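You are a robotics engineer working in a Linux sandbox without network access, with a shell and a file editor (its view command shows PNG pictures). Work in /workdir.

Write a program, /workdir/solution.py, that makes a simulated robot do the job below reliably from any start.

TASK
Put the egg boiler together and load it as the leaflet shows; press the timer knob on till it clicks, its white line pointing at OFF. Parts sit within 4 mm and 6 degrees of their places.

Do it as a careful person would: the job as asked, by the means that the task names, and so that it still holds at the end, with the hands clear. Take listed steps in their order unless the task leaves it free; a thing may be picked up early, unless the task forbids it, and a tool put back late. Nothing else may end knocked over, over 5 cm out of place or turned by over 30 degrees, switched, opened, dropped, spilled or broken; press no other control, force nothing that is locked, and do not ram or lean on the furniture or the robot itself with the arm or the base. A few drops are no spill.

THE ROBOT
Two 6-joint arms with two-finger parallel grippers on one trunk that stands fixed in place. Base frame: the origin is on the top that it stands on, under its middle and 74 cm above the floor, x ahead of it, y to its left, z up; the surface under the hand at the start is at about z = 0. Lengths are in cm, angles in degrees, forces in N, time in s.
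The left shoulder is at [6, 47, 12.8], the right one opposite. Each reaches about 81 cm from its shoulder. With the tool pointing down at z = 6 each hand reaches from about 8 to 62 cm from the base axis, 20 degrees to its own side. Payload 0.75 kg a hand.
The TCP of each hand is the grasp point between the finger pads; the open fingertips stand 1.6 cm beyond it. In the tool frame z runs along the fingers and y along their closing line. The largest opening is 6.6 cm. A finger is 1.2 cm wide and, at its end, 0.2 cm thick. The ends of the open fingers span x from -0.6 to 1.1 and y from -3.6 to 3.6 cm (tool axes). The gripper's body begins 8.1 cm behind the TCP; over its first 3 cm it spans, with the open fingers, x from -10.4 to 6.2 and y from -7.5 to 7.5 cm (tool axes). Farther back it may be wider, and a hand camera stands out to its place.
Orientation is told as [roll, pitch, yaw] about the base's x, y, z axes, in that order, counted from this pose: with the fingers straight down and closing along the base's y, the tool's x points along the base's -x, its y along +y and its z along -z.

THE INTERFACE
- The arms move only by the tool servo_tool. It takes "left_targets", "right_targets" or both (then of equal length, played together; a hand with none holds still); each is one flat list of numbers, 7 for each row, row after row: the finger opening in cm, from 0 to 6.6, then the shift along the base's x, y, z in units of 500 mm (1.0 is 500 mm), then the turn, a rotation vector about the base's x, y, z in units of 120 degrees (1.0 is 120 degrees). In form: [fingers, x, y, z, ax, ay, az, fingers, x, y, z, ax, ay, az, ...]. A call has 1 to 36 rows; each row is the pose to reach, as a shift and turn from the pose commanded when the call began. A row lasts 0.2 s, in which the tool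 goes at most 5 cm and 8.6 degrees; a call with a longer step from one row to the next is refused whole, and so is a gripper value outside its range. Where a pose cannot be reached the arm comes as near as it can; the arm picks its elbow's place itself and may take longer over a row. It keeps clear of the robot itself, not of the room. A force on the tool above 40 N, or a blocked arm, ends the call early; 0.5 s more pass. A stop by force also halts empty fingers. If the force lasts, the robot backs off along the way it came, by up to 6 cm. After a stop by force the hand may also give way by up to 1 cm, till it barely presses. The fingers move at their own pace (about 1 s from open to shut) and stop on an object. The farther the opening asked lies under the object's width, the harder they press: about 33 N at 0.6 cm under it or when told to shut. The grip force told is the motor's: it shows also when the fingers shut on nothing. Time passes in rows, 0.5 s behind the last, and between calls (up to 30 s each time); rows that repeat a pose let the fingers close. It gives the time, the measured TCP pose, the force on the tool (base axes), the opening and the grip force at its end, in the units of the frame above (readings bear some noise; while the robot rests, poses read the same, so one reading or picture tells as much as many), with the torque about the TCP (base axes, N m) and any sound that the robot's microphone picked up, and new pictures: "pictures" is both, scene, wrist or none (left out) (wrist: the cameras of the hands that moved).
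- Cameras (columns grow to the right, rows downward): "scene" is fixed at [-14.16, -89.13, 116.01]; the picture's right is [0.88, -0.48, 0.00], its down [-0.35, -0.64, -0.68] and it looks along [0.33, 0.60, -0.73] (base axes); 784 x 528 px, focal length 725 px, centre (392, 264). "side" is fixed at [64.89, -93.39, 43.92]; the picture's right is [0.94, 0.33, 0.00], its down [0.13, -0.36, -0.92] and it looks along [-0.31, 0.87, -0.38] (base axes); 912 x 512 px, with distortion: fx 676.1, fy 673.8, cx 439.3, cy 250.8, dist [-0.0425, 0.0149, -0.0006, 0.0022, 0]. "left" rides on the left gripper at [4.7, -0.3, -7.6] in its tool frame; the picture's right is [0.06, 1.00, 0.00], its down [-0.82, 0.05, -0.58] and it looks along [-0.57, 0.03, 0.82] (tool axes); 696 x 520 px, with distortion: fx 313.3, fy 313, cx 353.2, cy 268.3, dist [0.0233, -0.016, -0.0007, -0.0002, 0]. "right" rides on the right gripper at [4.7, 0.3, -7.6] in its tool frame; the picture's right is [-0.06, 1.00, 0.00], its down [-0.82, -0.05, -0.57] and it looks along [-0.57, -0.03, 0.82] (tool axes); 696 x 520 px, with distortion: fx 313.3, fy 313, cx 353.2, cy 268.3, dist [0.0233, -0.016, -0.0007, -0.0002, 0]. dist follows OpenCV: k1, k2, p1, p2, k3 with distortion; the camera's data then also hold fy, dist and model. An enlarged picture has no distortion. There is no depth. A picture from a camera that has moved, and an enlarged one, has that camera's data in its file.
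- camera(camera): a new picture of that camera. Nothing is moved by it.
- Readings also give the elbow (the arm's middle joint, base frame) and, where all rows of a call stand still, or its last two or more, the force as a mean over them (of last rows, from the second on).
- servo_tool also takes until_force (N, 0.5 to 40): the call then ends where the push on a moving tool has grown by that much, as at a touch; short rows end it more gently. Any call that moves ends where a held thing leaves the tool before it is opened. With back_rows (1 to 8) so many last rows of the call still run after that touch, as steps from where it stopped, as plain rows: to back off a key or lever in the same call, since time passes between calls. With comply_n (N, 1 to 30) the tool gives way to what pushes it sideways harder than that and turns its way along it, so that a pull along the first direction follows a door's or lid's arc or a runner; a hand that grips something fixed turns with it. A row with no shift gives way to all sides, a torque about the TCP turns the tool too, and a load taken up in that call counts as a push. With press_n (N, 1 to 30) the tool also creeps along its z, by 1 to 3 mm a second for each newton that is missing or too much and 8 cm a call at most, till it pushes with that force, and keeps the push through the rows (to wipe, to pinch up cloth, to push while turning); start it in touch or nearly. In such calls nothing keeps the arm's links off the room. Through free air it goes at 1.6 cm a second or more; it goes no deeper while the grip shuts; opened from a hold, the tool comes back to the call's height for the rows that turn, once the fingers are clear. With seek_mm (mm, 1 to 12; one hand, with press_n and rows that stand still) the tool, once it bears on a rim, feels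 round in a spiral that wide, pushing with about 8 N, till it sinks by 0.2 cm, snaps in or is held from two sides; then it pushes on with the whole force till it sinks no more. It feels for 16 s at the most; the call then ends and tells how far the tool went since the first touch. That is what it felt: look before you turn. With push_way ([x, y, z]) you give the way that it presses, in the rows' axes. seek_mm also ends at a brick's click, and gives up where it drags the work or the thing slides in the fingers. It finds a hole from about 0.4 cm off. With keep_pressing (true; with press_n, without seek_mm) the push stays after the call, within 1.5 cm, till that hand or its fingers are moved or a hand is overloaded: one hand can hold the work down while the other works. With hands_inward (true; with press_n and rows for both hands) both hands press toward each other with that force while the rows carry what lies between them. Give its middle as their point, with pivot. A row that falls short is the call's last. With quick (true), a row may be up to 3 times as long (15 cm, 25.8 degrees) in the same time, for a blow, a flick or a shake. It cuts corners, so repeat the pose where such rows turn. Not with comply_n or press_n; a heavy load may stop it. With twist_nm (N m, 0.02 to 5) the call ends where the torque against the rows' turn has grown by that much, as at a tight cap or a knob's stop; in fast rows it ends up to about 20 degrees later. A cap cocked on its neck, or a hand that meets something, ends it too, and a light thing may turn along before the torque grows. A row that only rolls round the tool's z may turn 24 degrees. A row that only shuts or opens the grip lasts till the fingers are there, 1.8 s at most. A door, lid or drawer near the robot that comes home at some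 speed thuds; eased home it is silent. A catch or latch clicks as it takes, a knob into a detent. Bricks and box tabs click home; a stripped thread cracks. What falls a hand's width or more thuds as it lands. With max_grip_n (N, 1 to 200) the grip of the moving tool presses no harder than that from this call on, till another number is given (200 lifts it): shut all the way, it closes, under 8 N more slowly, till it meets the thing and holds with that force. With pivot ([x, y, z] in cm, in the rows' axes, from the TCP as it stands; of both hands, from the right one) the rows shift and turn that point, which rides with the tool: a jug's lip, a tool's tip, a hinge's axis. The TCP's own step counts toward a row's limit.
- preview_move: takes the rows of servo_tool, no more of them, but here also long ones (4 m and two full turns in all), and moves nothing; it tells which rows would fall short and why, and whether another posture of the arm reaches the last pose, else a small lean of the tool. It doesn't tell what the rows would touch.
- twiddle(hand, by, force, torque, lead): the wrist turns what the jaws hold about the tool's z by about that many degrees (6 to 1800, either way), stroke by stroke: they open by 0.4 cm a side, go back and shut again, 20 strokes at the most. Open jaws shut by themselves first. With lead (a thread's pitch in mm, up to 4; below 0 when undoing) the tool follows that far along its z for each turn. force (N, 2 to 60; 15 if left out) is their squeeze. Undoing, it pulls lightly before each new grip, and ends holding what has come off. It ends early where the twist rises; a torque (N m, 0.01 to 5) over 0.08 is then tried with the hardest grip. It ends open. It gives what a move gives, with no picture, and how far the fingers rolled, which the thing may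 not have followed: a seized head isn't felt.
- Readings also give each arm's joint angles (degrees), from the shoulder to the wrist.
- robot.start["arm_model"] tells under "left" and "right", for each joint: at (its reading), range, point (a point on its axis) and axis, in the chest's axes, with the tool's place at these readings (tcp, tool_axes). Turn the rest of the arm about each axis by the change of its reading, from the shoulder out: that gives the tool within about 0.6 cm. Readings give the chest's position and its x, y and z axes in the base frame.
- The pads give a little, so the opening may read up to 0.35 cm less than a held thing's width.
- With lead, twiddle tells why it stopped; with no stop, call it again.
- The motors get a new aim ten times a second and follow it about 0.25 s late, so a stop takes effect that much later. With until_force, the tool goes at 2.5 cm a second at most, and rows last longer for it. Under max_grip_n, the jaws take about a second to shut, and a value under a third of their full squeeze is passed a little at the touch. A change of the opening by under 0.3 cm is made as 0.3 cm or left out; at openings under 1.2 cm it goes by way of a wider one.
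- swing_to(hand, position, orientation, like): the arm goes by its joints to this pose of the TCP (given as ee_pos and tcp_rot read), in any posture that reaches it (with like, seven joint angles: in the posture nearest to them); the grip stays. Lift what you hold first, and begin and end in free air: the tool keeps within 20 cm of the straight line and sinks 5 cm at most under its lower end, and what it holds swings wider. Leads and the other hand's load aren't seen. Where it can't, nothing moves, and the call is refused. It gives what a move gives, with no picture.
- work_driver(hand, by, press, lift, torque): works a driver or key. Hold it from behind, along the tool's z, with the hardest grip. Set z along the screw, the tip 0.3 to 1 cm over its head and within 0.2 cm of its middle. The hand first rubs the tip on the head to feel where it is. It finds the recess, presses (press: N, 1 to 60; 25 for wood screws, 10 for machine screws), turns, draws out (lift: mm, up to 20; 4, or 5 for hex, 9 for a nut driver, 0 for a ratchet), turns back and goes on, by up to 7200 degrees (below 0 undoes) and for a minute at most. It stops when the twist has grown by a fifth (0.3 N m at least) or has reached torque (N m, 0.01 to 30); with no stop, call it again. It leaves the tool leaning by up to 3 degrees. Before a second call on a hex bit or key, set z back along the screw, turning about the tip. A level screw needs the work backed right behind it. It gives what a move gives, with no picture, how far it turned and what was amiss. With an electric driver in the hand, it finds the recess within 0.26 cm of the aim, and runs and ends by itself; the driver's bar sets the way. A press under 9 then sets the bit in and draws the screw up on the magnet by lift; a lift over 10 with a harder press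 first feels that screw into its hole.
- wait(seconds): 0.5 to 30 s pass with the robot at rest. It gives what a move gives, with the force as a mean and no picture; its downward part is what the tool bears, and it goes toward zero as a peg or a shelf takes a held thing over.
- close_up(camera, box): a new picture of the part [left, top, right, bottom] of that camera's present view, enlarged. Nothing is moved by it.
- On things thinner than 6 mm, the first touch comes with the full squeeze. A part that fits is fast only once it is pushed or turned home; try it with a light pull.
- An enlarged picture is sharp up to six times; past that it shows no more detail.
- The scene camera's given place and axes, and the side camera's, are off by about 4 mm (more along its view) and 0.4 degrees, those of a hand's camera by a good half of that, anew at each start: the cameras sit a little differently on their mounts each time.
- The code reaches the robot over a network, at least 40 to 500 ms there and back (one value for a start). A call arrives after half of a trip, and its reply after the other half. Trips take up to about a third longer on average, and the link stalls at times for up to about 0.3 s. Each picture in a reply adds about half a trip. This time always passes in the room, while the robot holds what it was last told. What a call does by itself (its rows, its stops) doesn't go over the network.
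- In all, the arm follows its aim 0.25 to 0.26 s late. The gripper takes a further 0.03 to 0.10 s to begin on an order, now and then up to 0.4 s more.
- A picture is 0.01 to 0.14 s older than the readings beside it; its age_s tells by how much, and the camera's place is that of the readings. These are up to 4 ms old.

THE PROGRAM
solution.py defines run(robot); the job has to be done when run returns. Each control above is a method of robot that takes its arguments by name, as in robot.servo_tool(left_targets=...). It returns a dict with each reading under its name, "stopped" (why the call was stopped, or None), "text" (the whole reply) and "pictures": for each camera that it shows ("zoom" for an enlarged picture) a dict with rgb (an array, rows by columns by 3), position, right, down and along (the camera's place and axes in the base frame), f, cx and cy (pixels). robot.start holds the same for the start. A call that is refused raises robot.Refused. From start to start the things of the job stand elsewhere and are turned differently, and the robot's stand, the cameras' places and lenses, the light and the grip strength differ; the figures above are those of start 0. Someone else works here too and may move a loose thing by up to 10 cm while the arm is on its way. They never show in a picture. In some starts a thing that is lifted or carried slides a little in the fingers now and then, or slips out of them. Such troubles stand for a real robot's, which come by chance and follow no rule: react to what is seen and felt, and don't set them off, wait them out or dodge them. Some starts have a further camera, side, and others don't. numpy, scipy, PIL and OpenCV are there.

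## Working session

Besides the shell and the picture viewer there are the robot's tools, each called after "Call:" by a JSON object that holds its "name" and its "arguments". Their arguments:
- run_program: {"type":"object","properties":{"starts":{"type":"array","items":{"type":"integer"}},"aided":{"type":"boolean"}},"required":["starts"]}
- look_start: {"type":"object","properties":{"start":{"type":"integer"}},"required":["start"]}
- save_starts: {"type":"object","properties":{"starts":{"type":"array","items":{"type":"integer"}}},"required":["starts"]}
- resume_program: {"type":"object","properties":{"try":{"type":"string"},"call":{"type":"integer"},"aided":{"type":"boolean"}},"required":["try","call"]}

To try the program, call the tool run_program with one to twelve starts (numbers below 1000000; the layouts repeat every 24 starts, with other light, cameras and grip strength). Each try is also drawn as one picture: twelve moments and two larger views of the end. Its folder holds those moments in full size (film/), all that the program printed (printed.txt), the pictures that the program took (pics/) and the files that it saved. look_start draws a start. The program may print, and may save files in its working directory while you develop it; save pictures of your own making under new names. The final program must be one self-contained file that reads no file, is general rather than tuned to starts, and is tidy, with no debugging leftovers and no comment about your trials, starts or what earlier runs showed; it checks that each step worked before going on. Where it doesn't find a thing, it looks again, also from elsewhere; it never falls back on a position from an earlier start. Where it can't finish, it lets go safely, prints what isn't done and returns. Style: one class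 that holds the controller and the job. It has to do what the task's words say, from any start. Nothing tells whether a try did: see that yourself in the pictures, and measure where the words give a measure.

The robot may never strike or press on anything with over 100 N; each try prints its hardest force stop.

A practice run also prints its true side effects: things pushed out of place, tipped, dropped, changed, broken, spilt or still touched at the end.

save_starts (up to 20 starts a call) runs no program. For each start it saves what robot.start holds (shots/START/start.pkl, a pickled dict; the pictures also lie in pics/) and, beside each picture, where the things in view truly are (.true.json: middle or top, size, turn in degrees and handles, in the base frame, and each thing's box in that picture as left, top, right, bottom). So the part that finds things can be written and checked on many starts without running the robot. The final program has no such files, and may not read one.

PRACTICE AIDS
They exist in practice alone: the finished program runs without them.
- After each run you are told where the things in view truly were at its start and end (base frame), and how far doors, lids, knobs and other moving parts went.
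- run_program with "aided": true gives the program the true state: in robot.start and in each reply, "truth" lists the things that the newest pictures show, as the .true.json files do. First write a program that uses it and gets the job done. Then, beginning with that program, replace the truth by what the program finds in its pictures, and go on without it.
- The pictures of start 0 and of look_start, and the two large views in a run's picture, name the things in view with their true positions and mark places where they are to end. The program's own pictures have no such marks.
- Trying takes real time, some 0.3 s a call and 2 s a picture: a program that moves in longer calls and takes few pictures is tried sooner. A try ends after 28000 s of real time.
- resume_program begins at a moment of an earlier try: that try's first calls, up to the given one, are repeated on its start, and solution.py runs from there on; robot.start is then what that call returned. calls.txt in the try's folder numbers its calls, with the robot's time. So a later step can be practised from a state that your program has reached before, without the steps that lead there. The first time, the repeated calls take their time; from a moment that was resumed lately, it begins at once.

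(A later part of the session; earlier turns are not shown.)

```bash
cd /workdir; ls; wc -l core.py; sed -n 1,420p core.py
```

```text
__pycache__
a.py
c_.py
core.py
core_v1.py
core_v10.py
core_v2.py
core_v3.py
core_v4.py
core_v5.py
core_v6.py
core_v7.py
core_v8.py
core_v9.py
dev.py
dg.py
e2.py
e3.py
ed.py
eggfit.py
eggs.pkl
err.pkl
exp1.py
exp_drop.py
fin.py
fr.py
fr2.py
m1.py
m2.py
m3.py
m4.py
m5.py
m6.py
m7.py
mont.py
ov.py
p_.py
pics
rep.py
replay.py
res2.py
resid.py
runs
shots
solution.py
start0
summ.py
t1.py
t2.py
t3.py
t4.py
t5.py
truth.py
v0.py
v1.py
view
x1.py
1439 core.py
"""Assemble and load the egg boiler as its leaflet shows.

Every part has a model of its shape. Its outline is fitted to the cameras' pictures in one Kalman
filter that also learns the arms' joint offsets and the cameras' mounts. Grasps are chosen by reach
and clearance, and each part is looked at again once it has been let go.
Lengths are in cm and angles in radians unless they are written with DEG.
"""
import heapq
import re
from collections import Counter, namedtuple
from contextlib import suppress
from functools import lru_cache, partial

import cv2
import numpy as np
from scipy.spatial import ConvexHull
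from scipy.spatial.transform import Rotation

DEG = np.pi / 180
HANDS = ("left", "right")
JOINT_AXES = (2, 1, 1, 2, 1, 2)


# ---------------------------------------------------------------- rigid motions (4 x 4, stackable)

def rigid(shift=(0, 0, 0), turn=(0, 0, 0)):
    shift, turn = np.broadcast_arrays(np.asarray(shift, float), np.asarray(turn, float))
    T = np.zeros(shift.shape[:-1] + (4, 4))
    T[..., :3, :3] = Rotation.from_rotvec(turn.reshape(-1, 3).copy()).as_matrix().reshape(T[..., :3, :3].shape)
    T[..., :3, 3], T[..., 3, 3] = shift, 1
    return T


def about(axis, angle):
    return rigid(turn=np.multiply.outer(angle, np.eye(3)[axis]))


def along(axis, length):
    return rigid(np.multiply.outer(length, np.eye(3)[axis]))


def turn_of(T):
    return Rotation.from_matrix(T[..., :3, :3].reshape(-1, 3, 3)).as_rotvec().reshape(T.shape[:-2] + (3,))


def moved(T, points):
    return points @ T[..., :3, :3].swapaxes(-1, -2) + T[..., None, :3, 3]


def lean_of(T):
    return np.arctan2(norm(T[..., :2, 2]), T[..., 2, 2])


def adjoint(T):
    """Turns a twist (turn, shift) in the frame T into one in T's parent."""
    R = T[:3, :3]
    return np.block([[R, 0 * R], [np.cross(T[:3, 3], R.T).T, R]])


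def norm(vectors):
    return np.linalg.norm(vectors, axis=-1)


def unit(vectors):
    return vectors / (norm(vectors)[..., None] + 1e-12)


inv = np.linalg.inv


# ---------------------------------------------------------------- shapes

# Weights on the log of (red, green, blue, the least of them, the most) that rise where a picture
# passes onto a thing of that colour.
COLOURS = {"red": (1, -1, 0, 0, 0), "yellow": (.5, .5, -1, 0, 0), "white": (.3, -.6, .3, 1, -.55),
           "black": (-.4, -.35, -.25, 0, 0), "steel": (-.1, -.5, 1, 0, 0), "haze": (0, 0, 1, 0, 0)}
WEIGHTS = np.array(list(COLOURS.values()))
WHITE = list(COLOURS).index("white")
CELL = 0.025


def channels(rgb):
    return np.log(np.dstack([rgb, rgb.min(-1), rgb.max(-1)]) + 12)


def band(r0, r1, z0, z1):
    return [(r0, z0), (r1, z0), (r1, z1), (r0, z1)]


def solid(profile, colour=None, at=(0, 0), half=(0, 0), kind="opaque", lowest=-9, key=False):
    """An (r, z) profile swept round a point, or round a rectangle with the half sides `half`.

    It holds a distance table and samples of its edges with the normals of the faces that meet there.
    kind is opaque, clear, hole (cuts the solids before it) or mark (an outline without a body).
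    Edges under `lowest` are left out. A key solid is one that shows how its part is turned.
    """
    profile, at, half = np.array(profile, float), np.array(at, float), np.array(half, float)
    count = 96 if profile[:, 0].max() > 3 else 48
    angle = np.arange(count + 1) * 2 * np.pi / count
    facet = np.c_[np.cos(angle), np.sin(angle)]
    out = unit(facet[1:] + facet[:-1])
    core = at + np.sign(out) * half
    rim, rim_out = core, out
    if half.any():
        for side in facet[:-1:count // 4].round():
            across = np.array([-side[1], side[0]])
            offsets = np.linspace(-1, 1, 30)[:, None] * across * half
            rim, rim_out = np.r_[rim, at + side * half + offsets], np.r_[rim_out, side + 0 * offsets]
    step = np.roll(profile, -1, 0) - profile
    normal = unit(np.c_[step[:, 1], -step[:, 0]])

    def swept(rz, directions, origin=0):
        return np.c_[origin + rz[0] * directions, np.full(len(directions), rz[1])]

    edges = []
    for i, corner in enumerate(profile):
        if corner[0] > 0 and (kind != "hole" or corner[0] == profile[:, 0].min()):
            edges.append((swept(corner, rim_out, rim), swept(normal[i - 1], rim_out), swept(normal[i], rim_out)))
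        if normal[i, 0] > 0.05 and kind != "hole":
            pieces = int(norm(step[i]) / 0.25) + 1
            edges += [(swept(corner + (k + 0.5) / pieces * step[i], out, core), swept(normal[i], facet[:-1]),
                       swept(normal[i], facet[1:])) for k in range(pieces)]
    edges = np.concatenate(edges, axis=1)
    low = np.array([-3, profile[:, 1].min() - 3])
    filled = np.zeros(((profile.max(0) + 3 - low) / CELL).astype(int)[::-1], np.uint8)
    for mirror in (1, -1):
        cv2.fillPoly(filled, [((profile * (mirror, 1) - low) / CELL).round().astype(np.int32)], 1)
    table = CELL * (cv2.distanceTransform(1 - filled, cv2.DIST_L2, 0) - cv2.distanceTransform(filled, cv2.DIST_L2, 0))
    colour = list(COLOURS).index(colour) if colour else -1
    return {"colour": colour, "kind": kind, "key": key, "at": at, "half": half, "low": low, "table": table,
            "bore": profile[:, 0].min(), "edges": edges[:, edges[0, :, 2] > lowest]}


def distance(body, points):
    """From points to a solid, negative inside; a hole has its bore for an inside. True up to 3 cm."""
    r = norm(np.maximum(np.abs(points[..., :2] - body["at"]) - body["half"], 0))
    if body["kind"] == "hole":
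        return r - body["bore"]
    rows, columns = body["table"].shape
    return body["table"][np.clip((points[..., 2] - body["low"][1]) / CELL + 0.5, 0, rows - 1).astype(int),
                         np.minimum((r - body["low"][0]) / CELL + 0.5, columns - 1).astype(int)]


def shape(solids, circles, turns=1, **more):
    """A part: its solids, the (radius, height, colour, sign) circles by which it is first spotted,
    and how many of its turns about z look alike (0: all of them)."""
    points = np.concatenate([s["edges"][0] for s in solids])
    hull = points[ConvexHull(points).vertices]
    hull = hull[np.unique((hull / 0.8).round(), axis=0, return_index=True)[1]]
    middle = (points.min(0) + points.max(0)) / 2
    return {"solids": solids, "circles": circles, "turns": turns, "hull": hull, "middle": middle,
            "radius": norm(points - middle).max(), **more}


def holes(places, bore, colour):
    return [solid(band(bore, bore + 1, 0, .4), colour, place, kind="hole", key=True) for place in places]


def post(top, colour=None):
    return solid([(0, .4), (.5, .4), (.5, top - 1.3), (.8, top - 1.3), (.8, top), (0, top)], colour)


EGG_HOLES = [(3.1, 3.1), (3.1, -3.1), (-3.1, -3.1), (-3.1, 3.1)]
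CUP_HOLES = [(0, 4.1), (0, -4.1)]
EGG = [(2.15 * np.sin(a) * (1 + .11 * np.cos(a)), -2.85 * np.cos(a)) for a in np.linspace(0, np.pi, 33)]
# Directions spread evenly over the sphere, among which an egg's axis is sought.
AXES = np.array([(np.sqrt(1 - z * z) * np.cos(2.39996 * i), np.sqrt(1 - z * z) * np.sin(2.39996 * i), z)
                 for i, z in enumerate(np.linspace(-1, 1, 4000))])

# Origins lie under the middle of each part, an egg's at its middle. The base's x points at OFF.
SHAPES = {
    "base": shape([
        solid([(6.67, 6.2), (8.35, 6.2), (8.35, 7), (7.65, 7), (7.65, 7.8), (7.45, 7.8), (7.45, 7), (6.67, 7)], "black"),
        solid(band(4.78, 5.25, 4, 4.37), "black"),
        solid([(0, 0), (8.28, 0), (8.28, 6.1), (6.9, 6.1), (6.9, 3.95), (0, 3.95)]),
        solid(band(0, 1.8, 0, 3.1), "black", (9.5, 0), (2.15, 1.65), lowest=.2, key=True)],
        [(8.35, 6.6, "black", 1), (6.67, 6.4, "black", -1), (4.78, 3.4, "black", -1)]),
    "knob": shape([solid([(0, 0), (1.4, 0), (1.365, 1.78), (0, 1.78)], "red"),
                   solid(band(0, .02, 1.78, 1.8), "white", (.66, 0), (.67, .11), "mark", key=True)],
                  [(1.4, 1.1, "red", 1)]),
    "dish": shape([solid(band(0, 4.6, 1.56, 1.6), "steel", kind="mark"),
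                   solid([(0, 0), (4.6, 0), (4.6, 1.5), (4.5, 1.5), (4.5, .1), (0, .1)])], [(4.6, 1.6, "steel", 1)], 0),
    "egg rack": shape([solid(band(0, 7.27, 0, .4), "red"), *holes(EGG_HOLES, 1.74, "red"), post(5.2, "red")],
                      [(7.2, .3, "red", 1)], 4),
    "egg": shape([solid(EGG, "white")], [(2.3, 2.4, "white", 1)], 0),
    "ring": shape([solid([(7.9, 0), (8.15, 0), (8.15, 6), (7.65, 6), (7.65, 6.8), (7.45, 6.8), (7.45, 6), (6.7, 6),
                          (6.7, 5.7), (7.9, 5.7)], "haze", kind="clear")],
                  [(6.7, 5.8, "haze", -1), (8.15, 5.8, "haze", 1)], 0),
    "cup rack": shape([solid(band(0, 7.24, 0, .4), "white"), *holes(CUP_HOLES, 2.34, "white"), post(4.6)],
                      [(7.2, .3, "white", 1)], 2),
    "cup": shape([solid(band(0, 2.8, 1.3, 2.8), "yellow"),
                  solid([(0, 0), (1.5, 0), (2.1, .6), (2.1, 1.3), (0, 1.3)], "yellow", lowest=.9)],
                 [(2.8, 2.1, "yellow", 1)], 0),
    "lid": shape([solid([(0, 0), (8.15, 0), (8.15, 2.6), (7, 4.6), (3.8, 6.1), (0, 6.12)], "haze", kind="clear"),
                  solid([(0, 6.12), (.9, 6.12), (.9, 7.15), (1.5, 7.15), (1.5, 8.32), (0, 8.4)], "black")],
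                 [(1.5, 7.7, "black", 1), (8.15, 1.5, "haze", 1)], 0),
}
PARTS = ["base", "knob", "dish", "egg rack", "egg 1", "egg 2", "egg 3", "egg 4", "ring", "cup rack",
         "cup 1", "cup 2", "lid"]
PROBES = [(0, 0), (0, 0), (.15, .15), (-.15, -.15), (.15, -.15), (-.15, .15)]  # offsets for a part that catches
BOARD = 0.8
SWELL = 0.5
Setback = RuntimeError  # a step did not work; the job recovers and tries again


def kind_of(name):
    return name.rstrip(" 1234")


def parts_of(kind):
    return [name for name in PARTS if kind_of(name) == kind]


def other_of(hand):
    return HANDS[hand == "left"]


# The gripper in its tool frame, as convex blocks; the fingers' y counts from their pads.
FINGER = [[(x, y, 1.6) for x in (-.08, .9) for y in (0, .17)]
          + [(-2, .5, -3), (2.4, .5, -3), (-1.9, 2.8, -3), (1.9, 2.8, -3)],
          [(x, y, z) for x, z in ((-2, -3), (2.3, -2.6), (3.1, -3.3), (3.1, -4.6), (-2.6, -4.3), (-2, -7.5), (2, -7.5))
           for y in (.5, 2.9)]]
TIP = np.array([.41, 0, 1.6])
BODY = [[(x, y, z) for x in xs for y in (-wide, wide) for z in zs] for xs, wide, zs in (
    ((-2.3, 2.3), 7.5, (-7.2, -10.2)), ((2.3, 6.2), 1.2, (-6.6, -8.9)), ((-10.8, -3), 2.8, (-9.2, -14)),
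    ((-3.5, 3.2), 3.2, (-10, -22)))]


def gripper_blocks(opening):
    return [(np.array(block) + (0, opening / 2, 0)) * (1, side, 1) for block in FINGER for side in (1, -1)] + [
        np.array(block, float) for block in BODY]


@lru_cache
def gripper_cloud(opening):
    """Points on the gripper's edges; the two fingertips come first."""
    lines = [np.linspace(block[a], block[b], int(norm(block[a] - block[b]) / (.5 if i < 2 else 1.3)) + 2)
             for i, block in enumerate(gripper_blocks(opening))
             for a, b in {tuple(sorted(face[[k, k - 1]])) for face in ConvexHull(block).simplices for k in range(3)}]
    return np.unique(np.concatenate(lines).round(1), axis=0)


# How each kind is gripped: at (r, z), with the fingertips `reach` beyond that and, given room, `deeper`
# still; the width there, the openings to come and to go with, the squeeze (N), the most that the tool may
# lean (degrees), the heights over its seat from which the part comes down and at which it enters, and
# how far it is carried in a row.
Grip = namedtuple("Grip", "r z reach deeper width come go force lean above enters pace")
GRIPS = {
    "knob": Grip(0, 1.2, .5, .2, 2.8, 4, 3.5, 200, 45, 3, 1.2, 3),
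    "dish": Grip(4.55, 1.35, .35, .5, .1, 2.5, .6, 200, 20, 5, .9, 3),
    "egg rack": Grip(0, 4.55, .5, .7, 1.6, 6.6, 4, 200, 45, 3.5, 1.3, 3),
    "egg": Grip(0, -.3, .8, .6, 4.3, 6.5, 5.4, 19, 55, 4, .9, 1.6),
    "ring": Grip(7.42, 5.85, .8, .6, 1.45, 4, 2.8, 200, 35, 7, 1.3, 3),
    "cup rack": Grip(0, 3.95, .5, .7, 1.6, 6.6, 4, 200, 50, 3.5, 1.3, 3),
    "cup": Grip(0, 2.15, .4, .3, 5.6, 6.6, 6.6, 12, 45, 3.5, 1.4, 2),
    "lid": Grip(0, 7.75, .5, .6, 3, 6.6, 5, 200, 55, 6, 1.3, 3),
}

# What each kind rests on in the end, and where.
SEATS = {"knob": ("base", [(10.83, 0, 3.02)]), "dish": ("base", [(0, 0, 4)]), "egg rack": ("base", [(0, 0, 7)]),
         "egg": ("egg rack", [(*hole, 2.2) for hole in EGG_HOLES]), "ring": ("base", [(0, 0, 7)]),
         "cup rack": ("ring", [(0, 0, 6)]), "cup": ("cup rack", [(*hole, -.9) for hole in CUP_HOLES]),
         "lid": ("ring", [(0, 0, 6)])}


class EggBoilerJob:
    """The controller of both arms and the job that they do."""

    def __init__(self, robot):
        self.robot = robot
        model = robot.start["arm_model"]
        self.shoulder = {h: np.add(model[h]["point"][1], robot.start["chest position"]) for h in HANDS}
        joints = np.array([model["left"]["point"][j] for j in (1, 3, 5)] + [model["left"]["tcp"]])
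        self.links = norm(np.diff(joints, axis=0))
        self.limits = DEG * np.array([(-170, 170), (-90, 78), (22, 163), (-168, 168), (16, 121), (-168, 168)])
        self.sag, self.play = DEG * np.array([(0, -1.1, -.6, 0, 0, 0), (.3, .7, .4, .12, .12, .3)])
        self.stiffness = np.array([4300, 26500, 22700, 1040, 3710, 1040])  # N cm for each radian
        self.slack = {h: np.zeros(6) for h in HANDS}
        self.opening = {h: 6.6 for h in HANDS}
        self.begun, self.done, self.gaps, self.surveys, self.tried = set(), set(), {}, 0, []
        self.tries, self.clicked, self.hand, self.source = Counter(), False, "left", None
        self.reading = robot.start
        self.joints = {h: self.read_joints(h) for h in HANDS}
        self.lens = {name: robot.start["pictures"][name] for name in HANDS + ("scene",)}

        # The filter: six errors (turn, shift) for each frame, and for each arm's joint offsets.
        frames = list(HANDS) + [c + " camera" for c in self.lens] + PARTS
        self.slot = {n: slice(6 * i, 6 * i + 6) for i, n in enumerate(frames + [h + " joints" for h in HANDS])}
        self.cov = np.eye(6 * len(self.slot))
        self.offset = {h: np.zeros(6) for h in HANDS}
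        self.parent, self.local, self.votes = {}, {}, {}
        for hand in HANDS:
            self.put(hand, rigid(), None, .2 * DEG, .1)
            self.cov[self.slot[hand + " joints"], self.slot[hand + " joints"]] = np.diag(
                (DEG * np.array([2, 1, 1.2, 3.5, 2, 3.5])) ** 2)
        for name, lens in self.lens.items():
            T = rigid(lens["position"])
            T[:3, :3] = np.transpose([lens["right"], lens["down"], lens["along"]])
            self.put(name + " camera", rigid(T[:3, 3], turn_of(T)), name if name in HANDS else None, .4 * DEG, .4)

    # ------------------------------------------------------------ kinematics

    def chain(self, hand, q):
        """The frames of the six joints and of the tool, for angles (heading, upper arm's lean, elbow,
        forearm's roll, wrist's bend, tool's roll)."""
        upper, fore, tool = self.links
        frames = [rigid(self.shoulder[hand])]
        for i, (axis, length) in enumerate(zip(JOINT_AXES, (0, upper, 0, fore, 0, tool))):
            frames.append(frames[-1] @ about(axis, q[..., i]) @ along(2, length))
        return frames

    def angles(self, hand, T, least=0):
        """Joint angles for tool poses, with the wrist bent forward and the elbow up and bent by `least` or more."""
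        upper, fore, tool = self.links
        wrist = T[..., :3, 3] - tool * T[..., :3, 2] - self.shoulder[hand]
        span = norm(wrist)
        heading = np.arctan2(wrist[..., 1], wrist[..., 0])
        elbow = np.arccos(np.clip((span ** 2 - upper ** 2 - fore ** 2) / (2 * upper * fore), -1, np.cos(least)))
        lean = np.arccos(wrist[..., 2] / span) - np.arctan2(fore * np.sin(elbow), upper + fore * np.cos(elbow))
        R = inv(about(2, heading) @ about(1, lean + elbow)) @ T
        return np.stack([heading, lean, elbow, np.arctan2(R[..., 1, 2], R[..., 0, 2]),
                         np.arccos(np.clip(R[..., 2, 2], -1, 1)), np.arctan2(R[..., 2, 1], -R[..., 2, 0])], -1)

    def read_joints(self, hand):
        turn = Rotation.from_euler("xyz", self.reading[hand + "_tcp_rot"], degrees=True).as_rotvec()
        return self.angles(hand, rigid(self.reading[hand + "_ee_pos"], turn) @ about(1, np.pi))

    def solve(self, hand, T):
        """The joint readings at which the tool truly stands at T. The elbow never straightens, or it might flip."""
        return self.angles(hand, T @ inv(self.local[hand]), 19 * DEG) - self.offset[hand]

    def strain(self, hand, T, roughly=False):
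        """How awkward poses are for the arm; infinite where it cannot take them. Those that it needs to
        take only roughly may lie beyond its reach."""
        q = self.solve(hand, T)
        room = np.minimum(q - self.limits[:, 0], self.limits[:, 1] - q)
        cost = np.maximum(1 - room / (DEG * np.array([20, 10, 20, 20, 15, 20])), 0) ** 2 @ (1, 1, 2, 1, 1, 1)
        allowed = (room > 0) | roughly & (np.arange(6) == 2) & (q < np.pi / 2)
        return np.where(allowed.all(-1), cost + .05 * (q[..., [3, 5]] ** 2).sum(-1), np.inf)

    # ------------------------------------------------------------ the filter

    def pose(self, name):
        if name in HANDS:
            return self.tool_poses(name, self.joints[name])
        return self.pose(self.parent[name]) @ self.local[name] if self.parent[name] else self.local[name]

    def twists(self, name):
        """How each of the filter's errors moves that frame."""
        S = self.twists(self.parent[name]) if self.parent[name] else np.zeros((6, len(self.cov)))
        S[:, self.slot[name]] = adjoint(self.pose(name))
        if name in HANDS:
            frames = self.chain(name, self.joints[name] + self.offset[name])
            S[:, self.slot[name + " joints"]] = np.transpose(
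                [adjoint(T)[:, axis] for T, axis in zip(frames, JOINT_AXES)])
        return S

    def put(self, name, T, parent, turn, shift, pivot=(0, 0, 0)):
        """Set a frame anew, unsure by `turn` about `pivot` and by `shift`, in its own axes."""
        self.parent[name], self.local[name] = parent, inv(self.pose(parent)) @ T if parent else T
        self.cov[self.slot[name]] = self.cov[:, self.slot[name]] = 0
        self.loosen(name, turn, shift, pivot)

    def loosen(self, name, turn, shift, pivot=(0, 0, 0)):
        spread = adjoint(rigid(pivot)) * np.r_[np.broadcast_to(turn, 3), np.broadcast_to(shift, 3)]
        self.cov[self.slot[name], self.slot[name]] += spread @ spread.T

    def nudge(self, change):
        for name, T in self.local.items():
            self.local[name] = T @ rigid(change[self.slot[name]][3:], change[self.slot[name]][:3])
        for hand in HANDS:
            self.offset[hand] = self.offset[hand] + change[self.slot[hand + " joints"]]

    def snapshot(self):
        return tuple(part.copy() for part in (self.parent, self.local, self.offset, self.votes, self.cov))

    def restore(self, state):
        self.parent, self.local, self.offset, self.votes, self.cov = (part.copy() for part in state)

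    def known(self):
        """The parts whose poses are known, with those of all that they rest on."""
        names = []
        for name in PARTS:
            if name in self.local and self.parent[name] in (None, *HANDS, *names):
                names.append(name)
        return names

    def carried(self, name):
        return name in HANDS or bool(self.parent[name]) and self.carried(self.parent[name])

    def forget(self, name):
        self.local.pop(name, None)
        self.votes.pop(name, None)

    def middle(self, name):
        return moved(self.pose(name), SHAPES[kind_of(name)]["middle"][None])[0]

    # ------------------------------------------------------------ seeing

    def project(self, view, points):
        """Pixels and depths of points in the base frame."""
        seen = moved(inv(self.pose(view["frame"])), points)
        depth = np.maximum(seen[..., 2], .1)
        return seen[..., :2] / depth[..., None] * view["f"] + (view["cx"] - .5, view["cy"] - .5), depth

    def picture(self, camera, points=None, margin=1.5):
        """A picture enlarged round these points, or of the whole view; None if they lie outside it."""
        size = np.array(self.lens[camera]["rgb"].shape[1::-1])
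        low, high = np.zeros(2), size
        if points is not None:
            pixels, depth = self.project({**self.lens[camera], "frame": camera + " camera"}, points)
            pad = margin * self.lens[camera]["f"] / depth.mean()
            low, high = np.maximum(pixels.min(0) - pad, 0), np.minimum(pixels.max(0) + pad, size)
            if (high - low < pad).any():
                return None
            half = size / 2 * max(((high - low) / size).max(), 1 / 5)
            centre = np.clip((low + high) / 2, half, size - half)
            low, high = centre - half, centre + half
        reply = self.robot.close_up(camera=camera, box=[int(round(c)) for c in (*low, *high)])
        self.listen(reply)
```

```bash
cd /workdir; sed -n 420,800p core.py
```

```text
        self.listen(reply)
        shot = reply["pictures"]["zoom"]
        return {"frame": camera + " camera", "f": shot["f"], "cx": shot["cx"], "cy": shot["cy"], "size": size,
                "image": cv2.GaussianBlur(shot["rgb"].astype(np.float32), (0, 0), 1)}

    @staticmethod
    def sample(image, pixels):
        pixels = pixels.astype(np.float32)
        return cv2.remap(image, pixels[..., 0], pixels[..., 1], cv2.INTER_LINEAR, borderMode=cv2.BORDER_REPLICATE)

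    def in_view(self, view, points):
        """Which points lie in the picture and behind neither gripper."""
        pixels, depth = self.project(view, points)
        free = (pixels > 4).all(-1) & (pixels < view["size"] - 5).all(-1) & (depth > 1)
        for hand in HANDS:
            to_tool = inv(self.pose(hand))
            eye, ends = (to_tool @ self.pose(view["frame"]))[:3, 3], moved(to_tool, points[free])
            blocks = gripper_blocks(self.reading[hand + "_gripper_width"])
            hidden = np.zeros(len(ends), bool)
            for block in blocks[:4] if view["frame"].startswith(hand) else blocks:
                planes = ConvexHull(block).equations
                gap, rate = .15 - planes[:, 3] - planes[:, :3] @ eye, (ends - eye) @ planes[:, :3].T + 1e-9
                hidden |= (np.where(rate < 0, gap / rate, 0).max(1, initial=0)
                           < np.where(rate > 0, gap / rate, 1).min(1, initial=1))
            free[free] = ~hidden
        return free

    def outline(self, view, name, T, spacing=5, others=True):
        """The part's outline as it would show at T: its points, their normals and (key flag, colour, 0)."""
        eye = (inv(T) @ self.pose(view["frame"]))[:3, 3]
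        found = []
        for body in SHAPES[kind_of(name)]["solids"]:
            if body["colour"] >= 0:
                points, one, two = body["edges"]
                a, b = ((eye - points) * one).sum(1), ((eye - points) * two).sum(1)
                keep = np.nonzero(a * b < 0)[0]
                cells = self.project(view, moved(T, points[keep]))[0] // spacing
                keep = keep[np.unique(cells @ (1e5, 1), return_index=True)[1]]
                normals = unit(np.abs(b[keep, None]) * one[keep] + np.abs(a[keep, None]) * two[keep])
                found.append(np.stack([points[keep], normals, 0 * normals + (body["key"], body["colour"], 0)]))
        edge = np.concatenate(found, axis=1)
        edge = edge[:, self.in_view(view, moved(T, edge[0]))]
        # Drop what a solid hides, a clear one from close by, and what has its own colour for a background.
        start = moved(T, edge[0] + .1 * edge[1])
        ray = unit(self.pose(view["frame"])[:3, 3] - start)
        keep = np.ones(len(start), bool)
        for other in [name] + [n for n in self.known() if others and n != name]:
            model, to_part = SHAPES[kind_of(other)], inv(T if other == name else self.pose(other))
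            origin, way = moved(to_part, start), ray @ to_part[:3, :3].T
            nearest = ((model["middle"] - origin) * way).sum(1)
            near = np.nonzero(keep & (norm(origin + nearest[:, None] * way - model["middle"]) < model["radius"]))[0]
            steps = nearest[near, None] + np.arange(model["radius"], -model["radius"], -.03 * spacing)
            trace = origin[near, None] + steps[..., None] * way[near, None]
            hit = np.zeros(steps.shape, int)
            for body in model["solids"]:
                if body["kind"] != "mark":
                    inside, alike = distance(body, trace) < 0, edge[2, near, 1:2] == body["colour"]
                    if body["kind"] == "clear" and other != name:
                        alike = edge[2, near, 1:2] == WHITE
                        inside &= (np.abs(steps) < 1.5) & (alike | (steps > 0))
                    hit = np.where(inside, (1 + alike) * (body["kind"] != "hole"), hit)
            first = np.arange(len(near)), (hit > 0).argmax(1)
            keep[near] = (hit[first] == 0) | (hit[first] == 1) & (steps[first] < .3)
        return edge[:, keep]

    def trace(self, view, T, edge):
        """An outline in the picture: pixels, outward directions, and how a twist moves it outward."""
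        points, camera = moved(T, edge[0]), self.pose(view["frame"])
        pixels, depth = self.project(view, points)
        out = unit(edge[1] @ T[:3, :3].T @ camera[:3, :2])
        slope = np.c_[out * view["f"], -(out * (pixels - (view["cx"], view["cy"]))).sum(1)] / depth[:, None]
        slope = slope @ camera[:3, :3].T
        return pixels, out, np.c_[np.cross(points, slope), slope]

    def best_shift(self, view, pixels, out, edge, window):
        """The shift of an outline within the window that best parts its colours, and its score."""
        step = max(1.5, window / 12)
        grid = np.mgrid[-window:window + .1:step, -window:window + .1:step].reshape(2, -1, 1).transpose(1, 2, 0)
        inner, outer = (channels(self.sample(view["image"], pixels + grid + side * (step + 1) * out)) for side in (-1, 1))
        score = np.clip(((inner - outer) * WEIGHTS[edge[2, :, 1].astype(int)]).sum(2), -.1, .25).mean(1) / .25
        best = (score - .03 * norm(grid[:, 0]) / window).argmax()
        return grid[best, 0], score[best]

    def edges(self, view, pixels, out, edge, reach, shaded=False):
        """The likeliest edge across each outline point, and its strength from 0 to 1. In the hand's
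        shade, white may be darker than its background."""
        steps = np.arange(-reach - 2, reach + 2.1, .5)
        line = pixels[:, None] + steps[:, None] * out[:, None]
        rgb = sum(self.sample(view["image"], line + side * out[:, None, ::-1] * (1, -1)) for side in (-2, 0, 2)) / 3
        feature = (channels(rgb) * WEIGHTS[edge[2, :, 1:2].astype(int)]).sum(2)
        drop, change, steps = (feature[:, :-4] - feature[:, 4:]) / 2, norm(rgb[:, :-4] - rgb[:, 4:]), steps[2:-2]
        if shaded:
            drop = np.maximum(drop, (edge[2, :, 1:2] == WHITE) * .4 * change / (norm(rgb[:, 2:-2]) + 20))
        before, here, after = change[:, :-2], change[:, 1:-1], change[:, 2:]
        drop = np.where((here > before) & (here >= after), np.maximum(drop[:, 1:-1] - .006, 0), 0)
        best = (drop / (drop + .08) * np.exp(-(steps[1:-1] / reach) ** 2)).argmax(1)
        at = np.arange(len(pixels)), best
        fine = np.clip((before[at] - after[at]) / np.minimum(before[at] - 2 * here[at] + after[at], -1e-6), -1, 1)
        return pixels + (steps[best + 1] + fine / 4)[:, None] * out, drop[at] / (drop[at] + .015)

    def fit(self, view, name, keys=True, fixed=None):
        """Update the filter from the part's outline, with or without its key solids, or from a fixed one.
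        Gives the share of it that the picture bears out, or None if too little of it is in view."""
        def outline():
            whole = self.outline(view, name, self.pose(name)) if fixed is None else fixed
            return whole[:, whole[2, :, 0] <= keys]

        edge, change = outline(), np.zeros(len(self.cov))
        if edge.shape[1] < 12:
            return None
        prior = inv(self.cov)
        S = self.twists(name) - self.twists(view["frame"])
        pixels, out, slope = self.trace(view, self.pose(name), edge)
        doubt = np.sqrt(np.einsum("ij,jk,ik->i", slope, S @ self.cov @ S.T, slope)).max()
        depth = self.project(view, moved(self.pose(name), edge[0]))[1].mean()
        scale = view["f"] / depth
        shift, _ = self.best_shift(view, pixels, out, edge, min(3 * doubt + 3, (5 if name == "base" else 3) * scale))
        noise, swell = np.hypot(.5, .02 * scale), 0
        for turn, reach in enumerate(np.geomspace(np.clip(doubt, 4, max(4, .8 * scale)), 2 + noise, 6)):
            if turn in (2, 4):
                edge = outline()
                if edge.shape[1] < 12:
                    return 0
            pixels, out, _ = self.trace(view, self.pose(name), edge)
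            target, strength = self.edges(view, pixels + shift * (turn == 0), out, edge, reach, depth < 20)
            S = self.twists(name) - self.twists(view["frame"])
            miss = ((pixels + shift * (turn == 0) - target) * out).sum(1) - swell
            for _ in range(3):
                weight = strength / (1 + (miss / max(noise, reach / 3)) ** 2) ** 2 * min(1, 40 / len(miss)) / noise ** 2
                pixels, _, slope = self.trace(view, self.pose(name), edge)
                miss = ((pixels - target) * out).sum(1)
                # Blur swells or shrinks a whole outline by part of a pixel; that is estimated along.
                share = weight / (weight.sum() + 1 / SWELL ** 2)
                weighed = (slope - share @ slope).T * weight
                information = prior + S.T @ (weighed @ slope) @ S
                step = np.linalg.solve(information, -prior @ change - S.T @ (weighed @ miss))
                self.nudge(step)
                change += step
                miss += slope @ (S @ step)
                swell = share @ miss
                miss -= swell
        self.cov = inv(information)
        self.cov = (self.cov + self.cov.T) / 2
        borne, key = strength / (1 + (miss / (2 * noise)) ** 4), edge[2, :, 0] > 0
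        if name in self.votes:
            self.vote(view, name, target, out, weight)
        support = min(borne.mean(), borne[key].mean() + .15) if key.sum() > 8 else borne.mean()
        return support - max(change @ prior @ change - 25, 0) / 100

    def vote(self, view, name, pixels, out, weight):
        """Add up how badly each axis explains an egg's outline. One view leaves two axes open, which
        mirror each other; the sum over several views tells them apart."""
        rays = (pixels - (view["cx"] - .5, view["cy"] - .5)) / view["f"]
        normals = unit(np.c_[out, -(out * rays).sum(1)]) @ self.pose(view["frame"])[:3, :3].T
        cosines = np.linspace(-1, 1, 101)
        extent = (np.c_[np.sqrt(1 - cosines ** 2), cosines] @ np.transpose(EGG)).max(1)
        gaps = np.interp(AXES @ normals.T, cosines, extent)
        gaps -= gaps @ (np.linalg.pinv(normals * np.sqrt(weight)[:, None]) * np.sqrt(weight)).T @ normals.T
        pixel = norm(self.middle(name) - self.pose(view["frame"])[:3, 3]) / view["f"]
        cost = np.log(1 + gaps ** 2 / (.02 ** 2 + pixel ** 2 / 4)) @ weight * 20 / (weight.sum() + 1e-9)
        self.votes[name] = self.votes[name] + cost

    def favoured(self, name):
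        """Poses of an egg where it is, with its axes in the order of the votes."""
        x, y, z = AXES[np.argsort(self.votes[name])[:150]].T
        return rigid(self.pose(name)[:3, 3]) @ about(2, np.arctan2(y, x)) @ about(1, np.arccos(z))

    def point(self, name, T):
        self.put(name, T, self.parent[name], (.08, .08, .01), .7)

    def match(self, view, name, keys=True):
        """Fit the part. An egg is then turned to the axis that its views favour, if that is another."""
        support, votes = self.fit(view, name, keys), self.votes.get(name)
        if support and name in self.votes and votes[AXES @ self.pose(name)[:3, 2] > .98].min() > votes.min() + 1:
            self.point(name, self.favoured(name)[0])
            support, self.votes[name] = self.fit(view, name), votes
        return support

    def unsettle(self, name, shift):
        """Allow for a part's having moved by about `shift`. What stands on the table or has been seen
        to sit right keeps its height, and but for an egg it stays flat."""
        model, egg = SHAPES[kind_of(name)], kind_of(name) == "egg"
        free = self.parent[name] in HANDS or (not self.parent[name] if egg else name in self.begun - self.done)
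        self.loosen(name, np.array([free or egg, free or egg, model["turns"] > 0]) * shift / model["radius"],
                    np.array([1, 1, free or .1 * egg]) * shift, model["middle"])

    def track(self, view, name):
        """Fit a known part and, if that goes poorly, once more as if it had moved. The freer a fit, the more of
        it must be borne out. Gives that share: 0 if the part is not there, None if the view cannot tell."""
        before = best = self.snapshot()
        seen = 0
        for shift in (0, .7):
            if seen < self.enough(name) + .15:
                self.restore(before)
                if shift and name in self.votes:
                    self.point(name, self.likeliest(view, name, self.favoured(name)[:150:4], .6)[0])
                self.unsettle(name, shift)
                S = adjoint(inv(self.pose(name)))[3:] @ (self.twists(name) - self.twists(view["frame"]))
                needed = max(seen, self.enough(name) - .07) + .175 * ((S @ self.cov @ S.T).diagonal().max() > .4)
                support = self.match(view, name)
                if support is None and not shift:
                    seen = None
                    break
                if support and support > needed:
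                    seen, best = support, self.snapshot()
        self.restore(best)
        return seen

    @staticmethod
    def enough(name):
        return {"ring": .3, "lid": .3, "base": .4, "egg": .5}.get(kind_of(name), .5)

    def hull(self, *names):
        return np.concatenate([moved(self.pose(name), SHAPES[kind_of(name)]["hull"]) for name in names])

    def look(self, camera, *names):
        """Take a close picture of these parts and track them; tells of the last one."""
        view = self.picture(camera, self.hull(*names))
        return view and [self.track(view, name) for name in names][-1]

    def discover(self, view, name):
        """Search a whole picture for the part, and make sure of it in a close one."""
        before = self.snapshot()
        if not self.find(view, name):
            return False
        turned = self.pose(name) @ about(2, np.arange(0, 360, 45) * DEG)
        close = self.picture(view["frame"].split()[0], moved(turned, SHAPES[kind_of(name)]["hull"]).reshape(-1, 3))
        spot = np.r_[self.pose(name)[:2, 3], self.level(name) if self.parent[name] else 0]
        self.restore(before)
        return self.find(close, name, [spot])

    def level(self, name):
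        """How much higher the part rests on the boiler than on the table; 0 before its turn has come."""
        return self.places(name)[0][2] - self.lies(name)[0, 2, 3] if name in self.begun else 0

    def spots(self, view, name, level):
        """Free places at this level at which the picture shows the part's circles, the best first."""
        cell = .25
        ground = np.stack(np.meshgrid(np.arange(6, 68, cell), np.arange(-62, 62, cell), [level], indexing="ij"), -1)[:, :, 0]
        score, circles = 0, SHAPES[kind_of(name)]["circles"]
        for radius, height, colour, sign in circles:
            points = ground + (0, 0, height + BOARD)
            feature = channels(self.sample(view["image"], self.project(view, points)[0])) @ COLOURS[colour]
            slope = np.array(np.gradient(cv2.GaussianBlur(feature, (0, 0), 1.2)))
            free = cv2.resize(self.in_view(view, points[::4, ::4].reshape(-1, 3)).astype(float).reshape(
                points[::4, ::4].shape[:2]), feature.shape[::-1]) > .9
            slope *= free / (np.hypot(*slope) + .02)
            cells = int(radius / cell) + 5
            offsets = np.mgrid[-cells:cells + 1, -cells:cells + 1] * cell
            span = np.hypot(*offsets) + 1e-9
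            ring = np.exp(-((span - radius) / .35) ** 2)
            kernels = -sign * offsets / span * ring / ring.sum() / len(circles)
            score = score + sum(cv2.filter2D(s, -1, k, borderType=cv2.BORDER_CONSTANT) for s, k in zip(slope, kernels))
        peaks = (score == cv2.dilate(score, np.ones((11, 11)))) & (score > .15)
        if level:
            peaks &= norm(ground[..., :2] - self.places(name)[0][:2]) < 11
        for other in self.known():
            if self.parent[other] not in HANDS and (kind_of(other) == kind_of(name) or not level):
                peaks &= norm(ground[..., :2] - self.middle(other)[:2]) > .55 * SHAPES[kind_of(other)]["radius"] + 1
        return list(ground[peaks][np.argsort(-score[peaks])][:4])

    def lies(self, name):
        """The ways in which a loose part may rest, as poses over a point of the table."""
        if kind_of(name) == "egg":
            lying = along(2, 2.3) @ about(2, np.arange(0, 360, 20) * DEG) @ about(1, 90 * DEG)
            return np.concatenate([along(2, [3, 4.2]), lying])
        return along(2, [0 if name == "base" else .7])

    def put_loose(self, name, T, level=0):
        """Enter a part that rests at about T, on the table or, higher up, on the boiler."""
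        support = SEATS[kind_of(name)][0] if level else None
        if kind_of(name) == "egg":
            self.put(name, T, support, (.2, .2, .01), 1)
            self.votes[name] = (3. * (np.abs(AXES[:, 2] - .65) < .3) + 5 * (AXES[:, 2] < -.35)) * (not level)
        else:
            tilt, height = {"base": (.1, .03), "ring": (4, .4), "lid": (4, .4)}.get(
                name, (6, .6) if name in self.begun else (.5, .4))
            self.put(name, T, support, (tilt * DEG, tilt * DEG, .15 if SHAPES[kind_of(name)]["turns"] else .01),
                     (2, 2, height))

    def likeliest(self, view, name, poses, slip):
        """These poses of the part, ordered by how well the picture shows it, or else its key solids,
        within `slip` cm of them."""
        scores, keyed = np.zeros(len(poses)), SHAPES[kind_of(name)]["turns"]
        for i, T in enumerate(poses):
            edge = self.outline(view, name, T, 8, others=False)
            edge = edge[:, edge[2, :, 0] > 0] if keyed else edge
            if edge.shape[1] > 2:
                scale = view["f"] / self.project(view, T[None, :3, 3])[1][0]
                pixels, out, _ = self.trace(view, T, edge)
                scores[i] = self.best_shift(view, pixels, out, edge, max(slip * scale, 1.5))[1]
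                scores[i] = (scores[i] - .3) * len(pixels) if keyed else scores[i]
        return poses[np.argsort(-scores)]

    def find(self, view, name, spots=None):
        """Search a picture for a part whose place is not known. All over the picture its round body is
        sought; at given spots its turn is found too."""
        self.forget(name)
        before, best = self.snapshot(), (self.enough(name) + (.1 if kind_of(name) == "egg" else .05), None)
        turns, closely = SHAPES[kind_of(name)]["turns"], spots is not None
        twins = [other for other in self.known() if kind_of(other) == kind_of(name)]
        if not closely:
            spots = [spot for level in {0, self.level(name)} for spot in self.spots(view, name, level)]
        for spot in spots:
            for T in self.likeliest(view, name, rigid(spot) @ self.lies(name), .6)[:2]:
                self.put_loose(name, T, spot[2])
                support = self.match(view, name, keys=False)
                if turns and closely and support:
                    T = self.likeliest(view, name, self.pose(name) @ about(2, np.arange(0, 360 / turns, 3) * DEG), .1)[0]
                    self.restore(before)
                    self.put_loose(name, T, spot[2])
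                    support = self.fit(view, name)
                if (support and support > best[0] and self.shown(view, name, closely) > .7
                        and not any(norm(self.middle(name) - self.middle(twin)) < 3 for twin in twins)):
                    best = support, self.snapshot()
                self.restore(before)
        if best[1]:
            self.restore(best[1])
        return bool(best[1])

    def shown(self, view, name, keys=True):
        """The share of the part's solids, of the key ones or of the others, that lies in the picture's free area."""
        groups = [[body["edges"][0, ::5] for body in SHAPES[kind_of(name)]["solids"] if body["key"] == key]
                  for key in {False, keys}]
        return min(self.in_view(view, moved(self.pose(name), np.concatenate(group))).mean() for group in groups if group)

    def find_fingers(self, hand):
        """Learn from the open fingertips how the camera sits on its hand."""
        eye, pieces = self.local[hand + " camera"][:3, 3], []
        for side in (1, -1):
            corners = np.array([(1.15, .74, .6), (.9, .17, 1.6), (.9, 0, 1.6), (-.08, 0, 1.6), (-.5, .115, .6)])
            corners = (corners + (0, self.reading[hand + "_gripper_width"] / 2, 0)) * (1, side, 1)
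            for a, b in zip(corners[[0, 2, 3]], corners[[1, 3, 4]]):
                points = a + np.linspace(.15, .85, 10)[:, None] * (b - a)
                normals = unit(np.cross(b - a, points - eye))
                normals *= np.sign(normals @ (a - corners.mean(0)))[:, None]
                pieces.append([points, normals, 0 * points + (0, list(COLOURS).index("black"), 0)])
        edge = np.concatenate(pieces, axis=1)
        view, before = self.picture(hand, moved(self.pose(hand), edge[0]), .8), self.snapshot()
        if self.fit(view, hand, fixed=edge) < .6:
            self.restore(before)
            return False
        return True

    # ------------------------------------------------------------ moving

    def listen(self, reply):
        """The knob snaps on, and pops when it comes off again."""
        for sound in re.findall("snap|click|pop", str(reply.get("heard"))):
            self.clicked = sound != "pop"

    def note(self, reply):
        """Take in a reply's readings. What the arm's model misses fades as the arm moves on."""
        self.reading = reply
        self.listen(reply)
        for hand in HANDS:
            q = self.read_joints(hand)
            travel = norm(q - self.joints[hand])
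            self.joints[hand] = q
            if travel > .3 * DEG:
                kept = .9 * np.exp(-travel / (60 * DEG))
                self.local[hand] = rigid(kept * self.local[hand][:3, 3], kept * turn_of(self.local[hand]))
                self.cov[self.slot[hand]] *= kept
                self.cov[:, self.slot[hand]] *= kept
                self.loosen(hand, .2 * DEG * np.sqrt(1 - kept ** 2), .1 * np.sqrt(1 - kept ** 2))

    def follow(self, hand, path, rest=1, **options):
        """Drive through joint readings, one a row. Each joint's aim leads it by its sag and its play,
        which makes up for weight and friction. Tells whether the arm got through."""
        last, slack, aims = self.joints[hand], self.slack[hand], []
        origin = last + slack
        for q in path:
            going = np.abs(q - last) > .04 * DEG
            slack, last = np.where(going, np.sign(q - last) * self.play, slack), np.where(going, q, last)
            aims.append(last + slack)
        poses = self.chain(hand, np.array([origin] + aims + aims[-1:] * rest) + self.sag)[-1]
        while len(poses) > 1:
            turns = turn_of(poses[1:37] @ inv(poses[0]))
            count = int(np.cumprod(norm(turns) < 150 * DEG).sum())
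            rows = np.c_[np.full(count, self.opening[hand]), (poses[1:count + 1, :3, 3] - poses[0, :3, 3]) / 50,
                         turns[:count] / (120 * DEG)]
```

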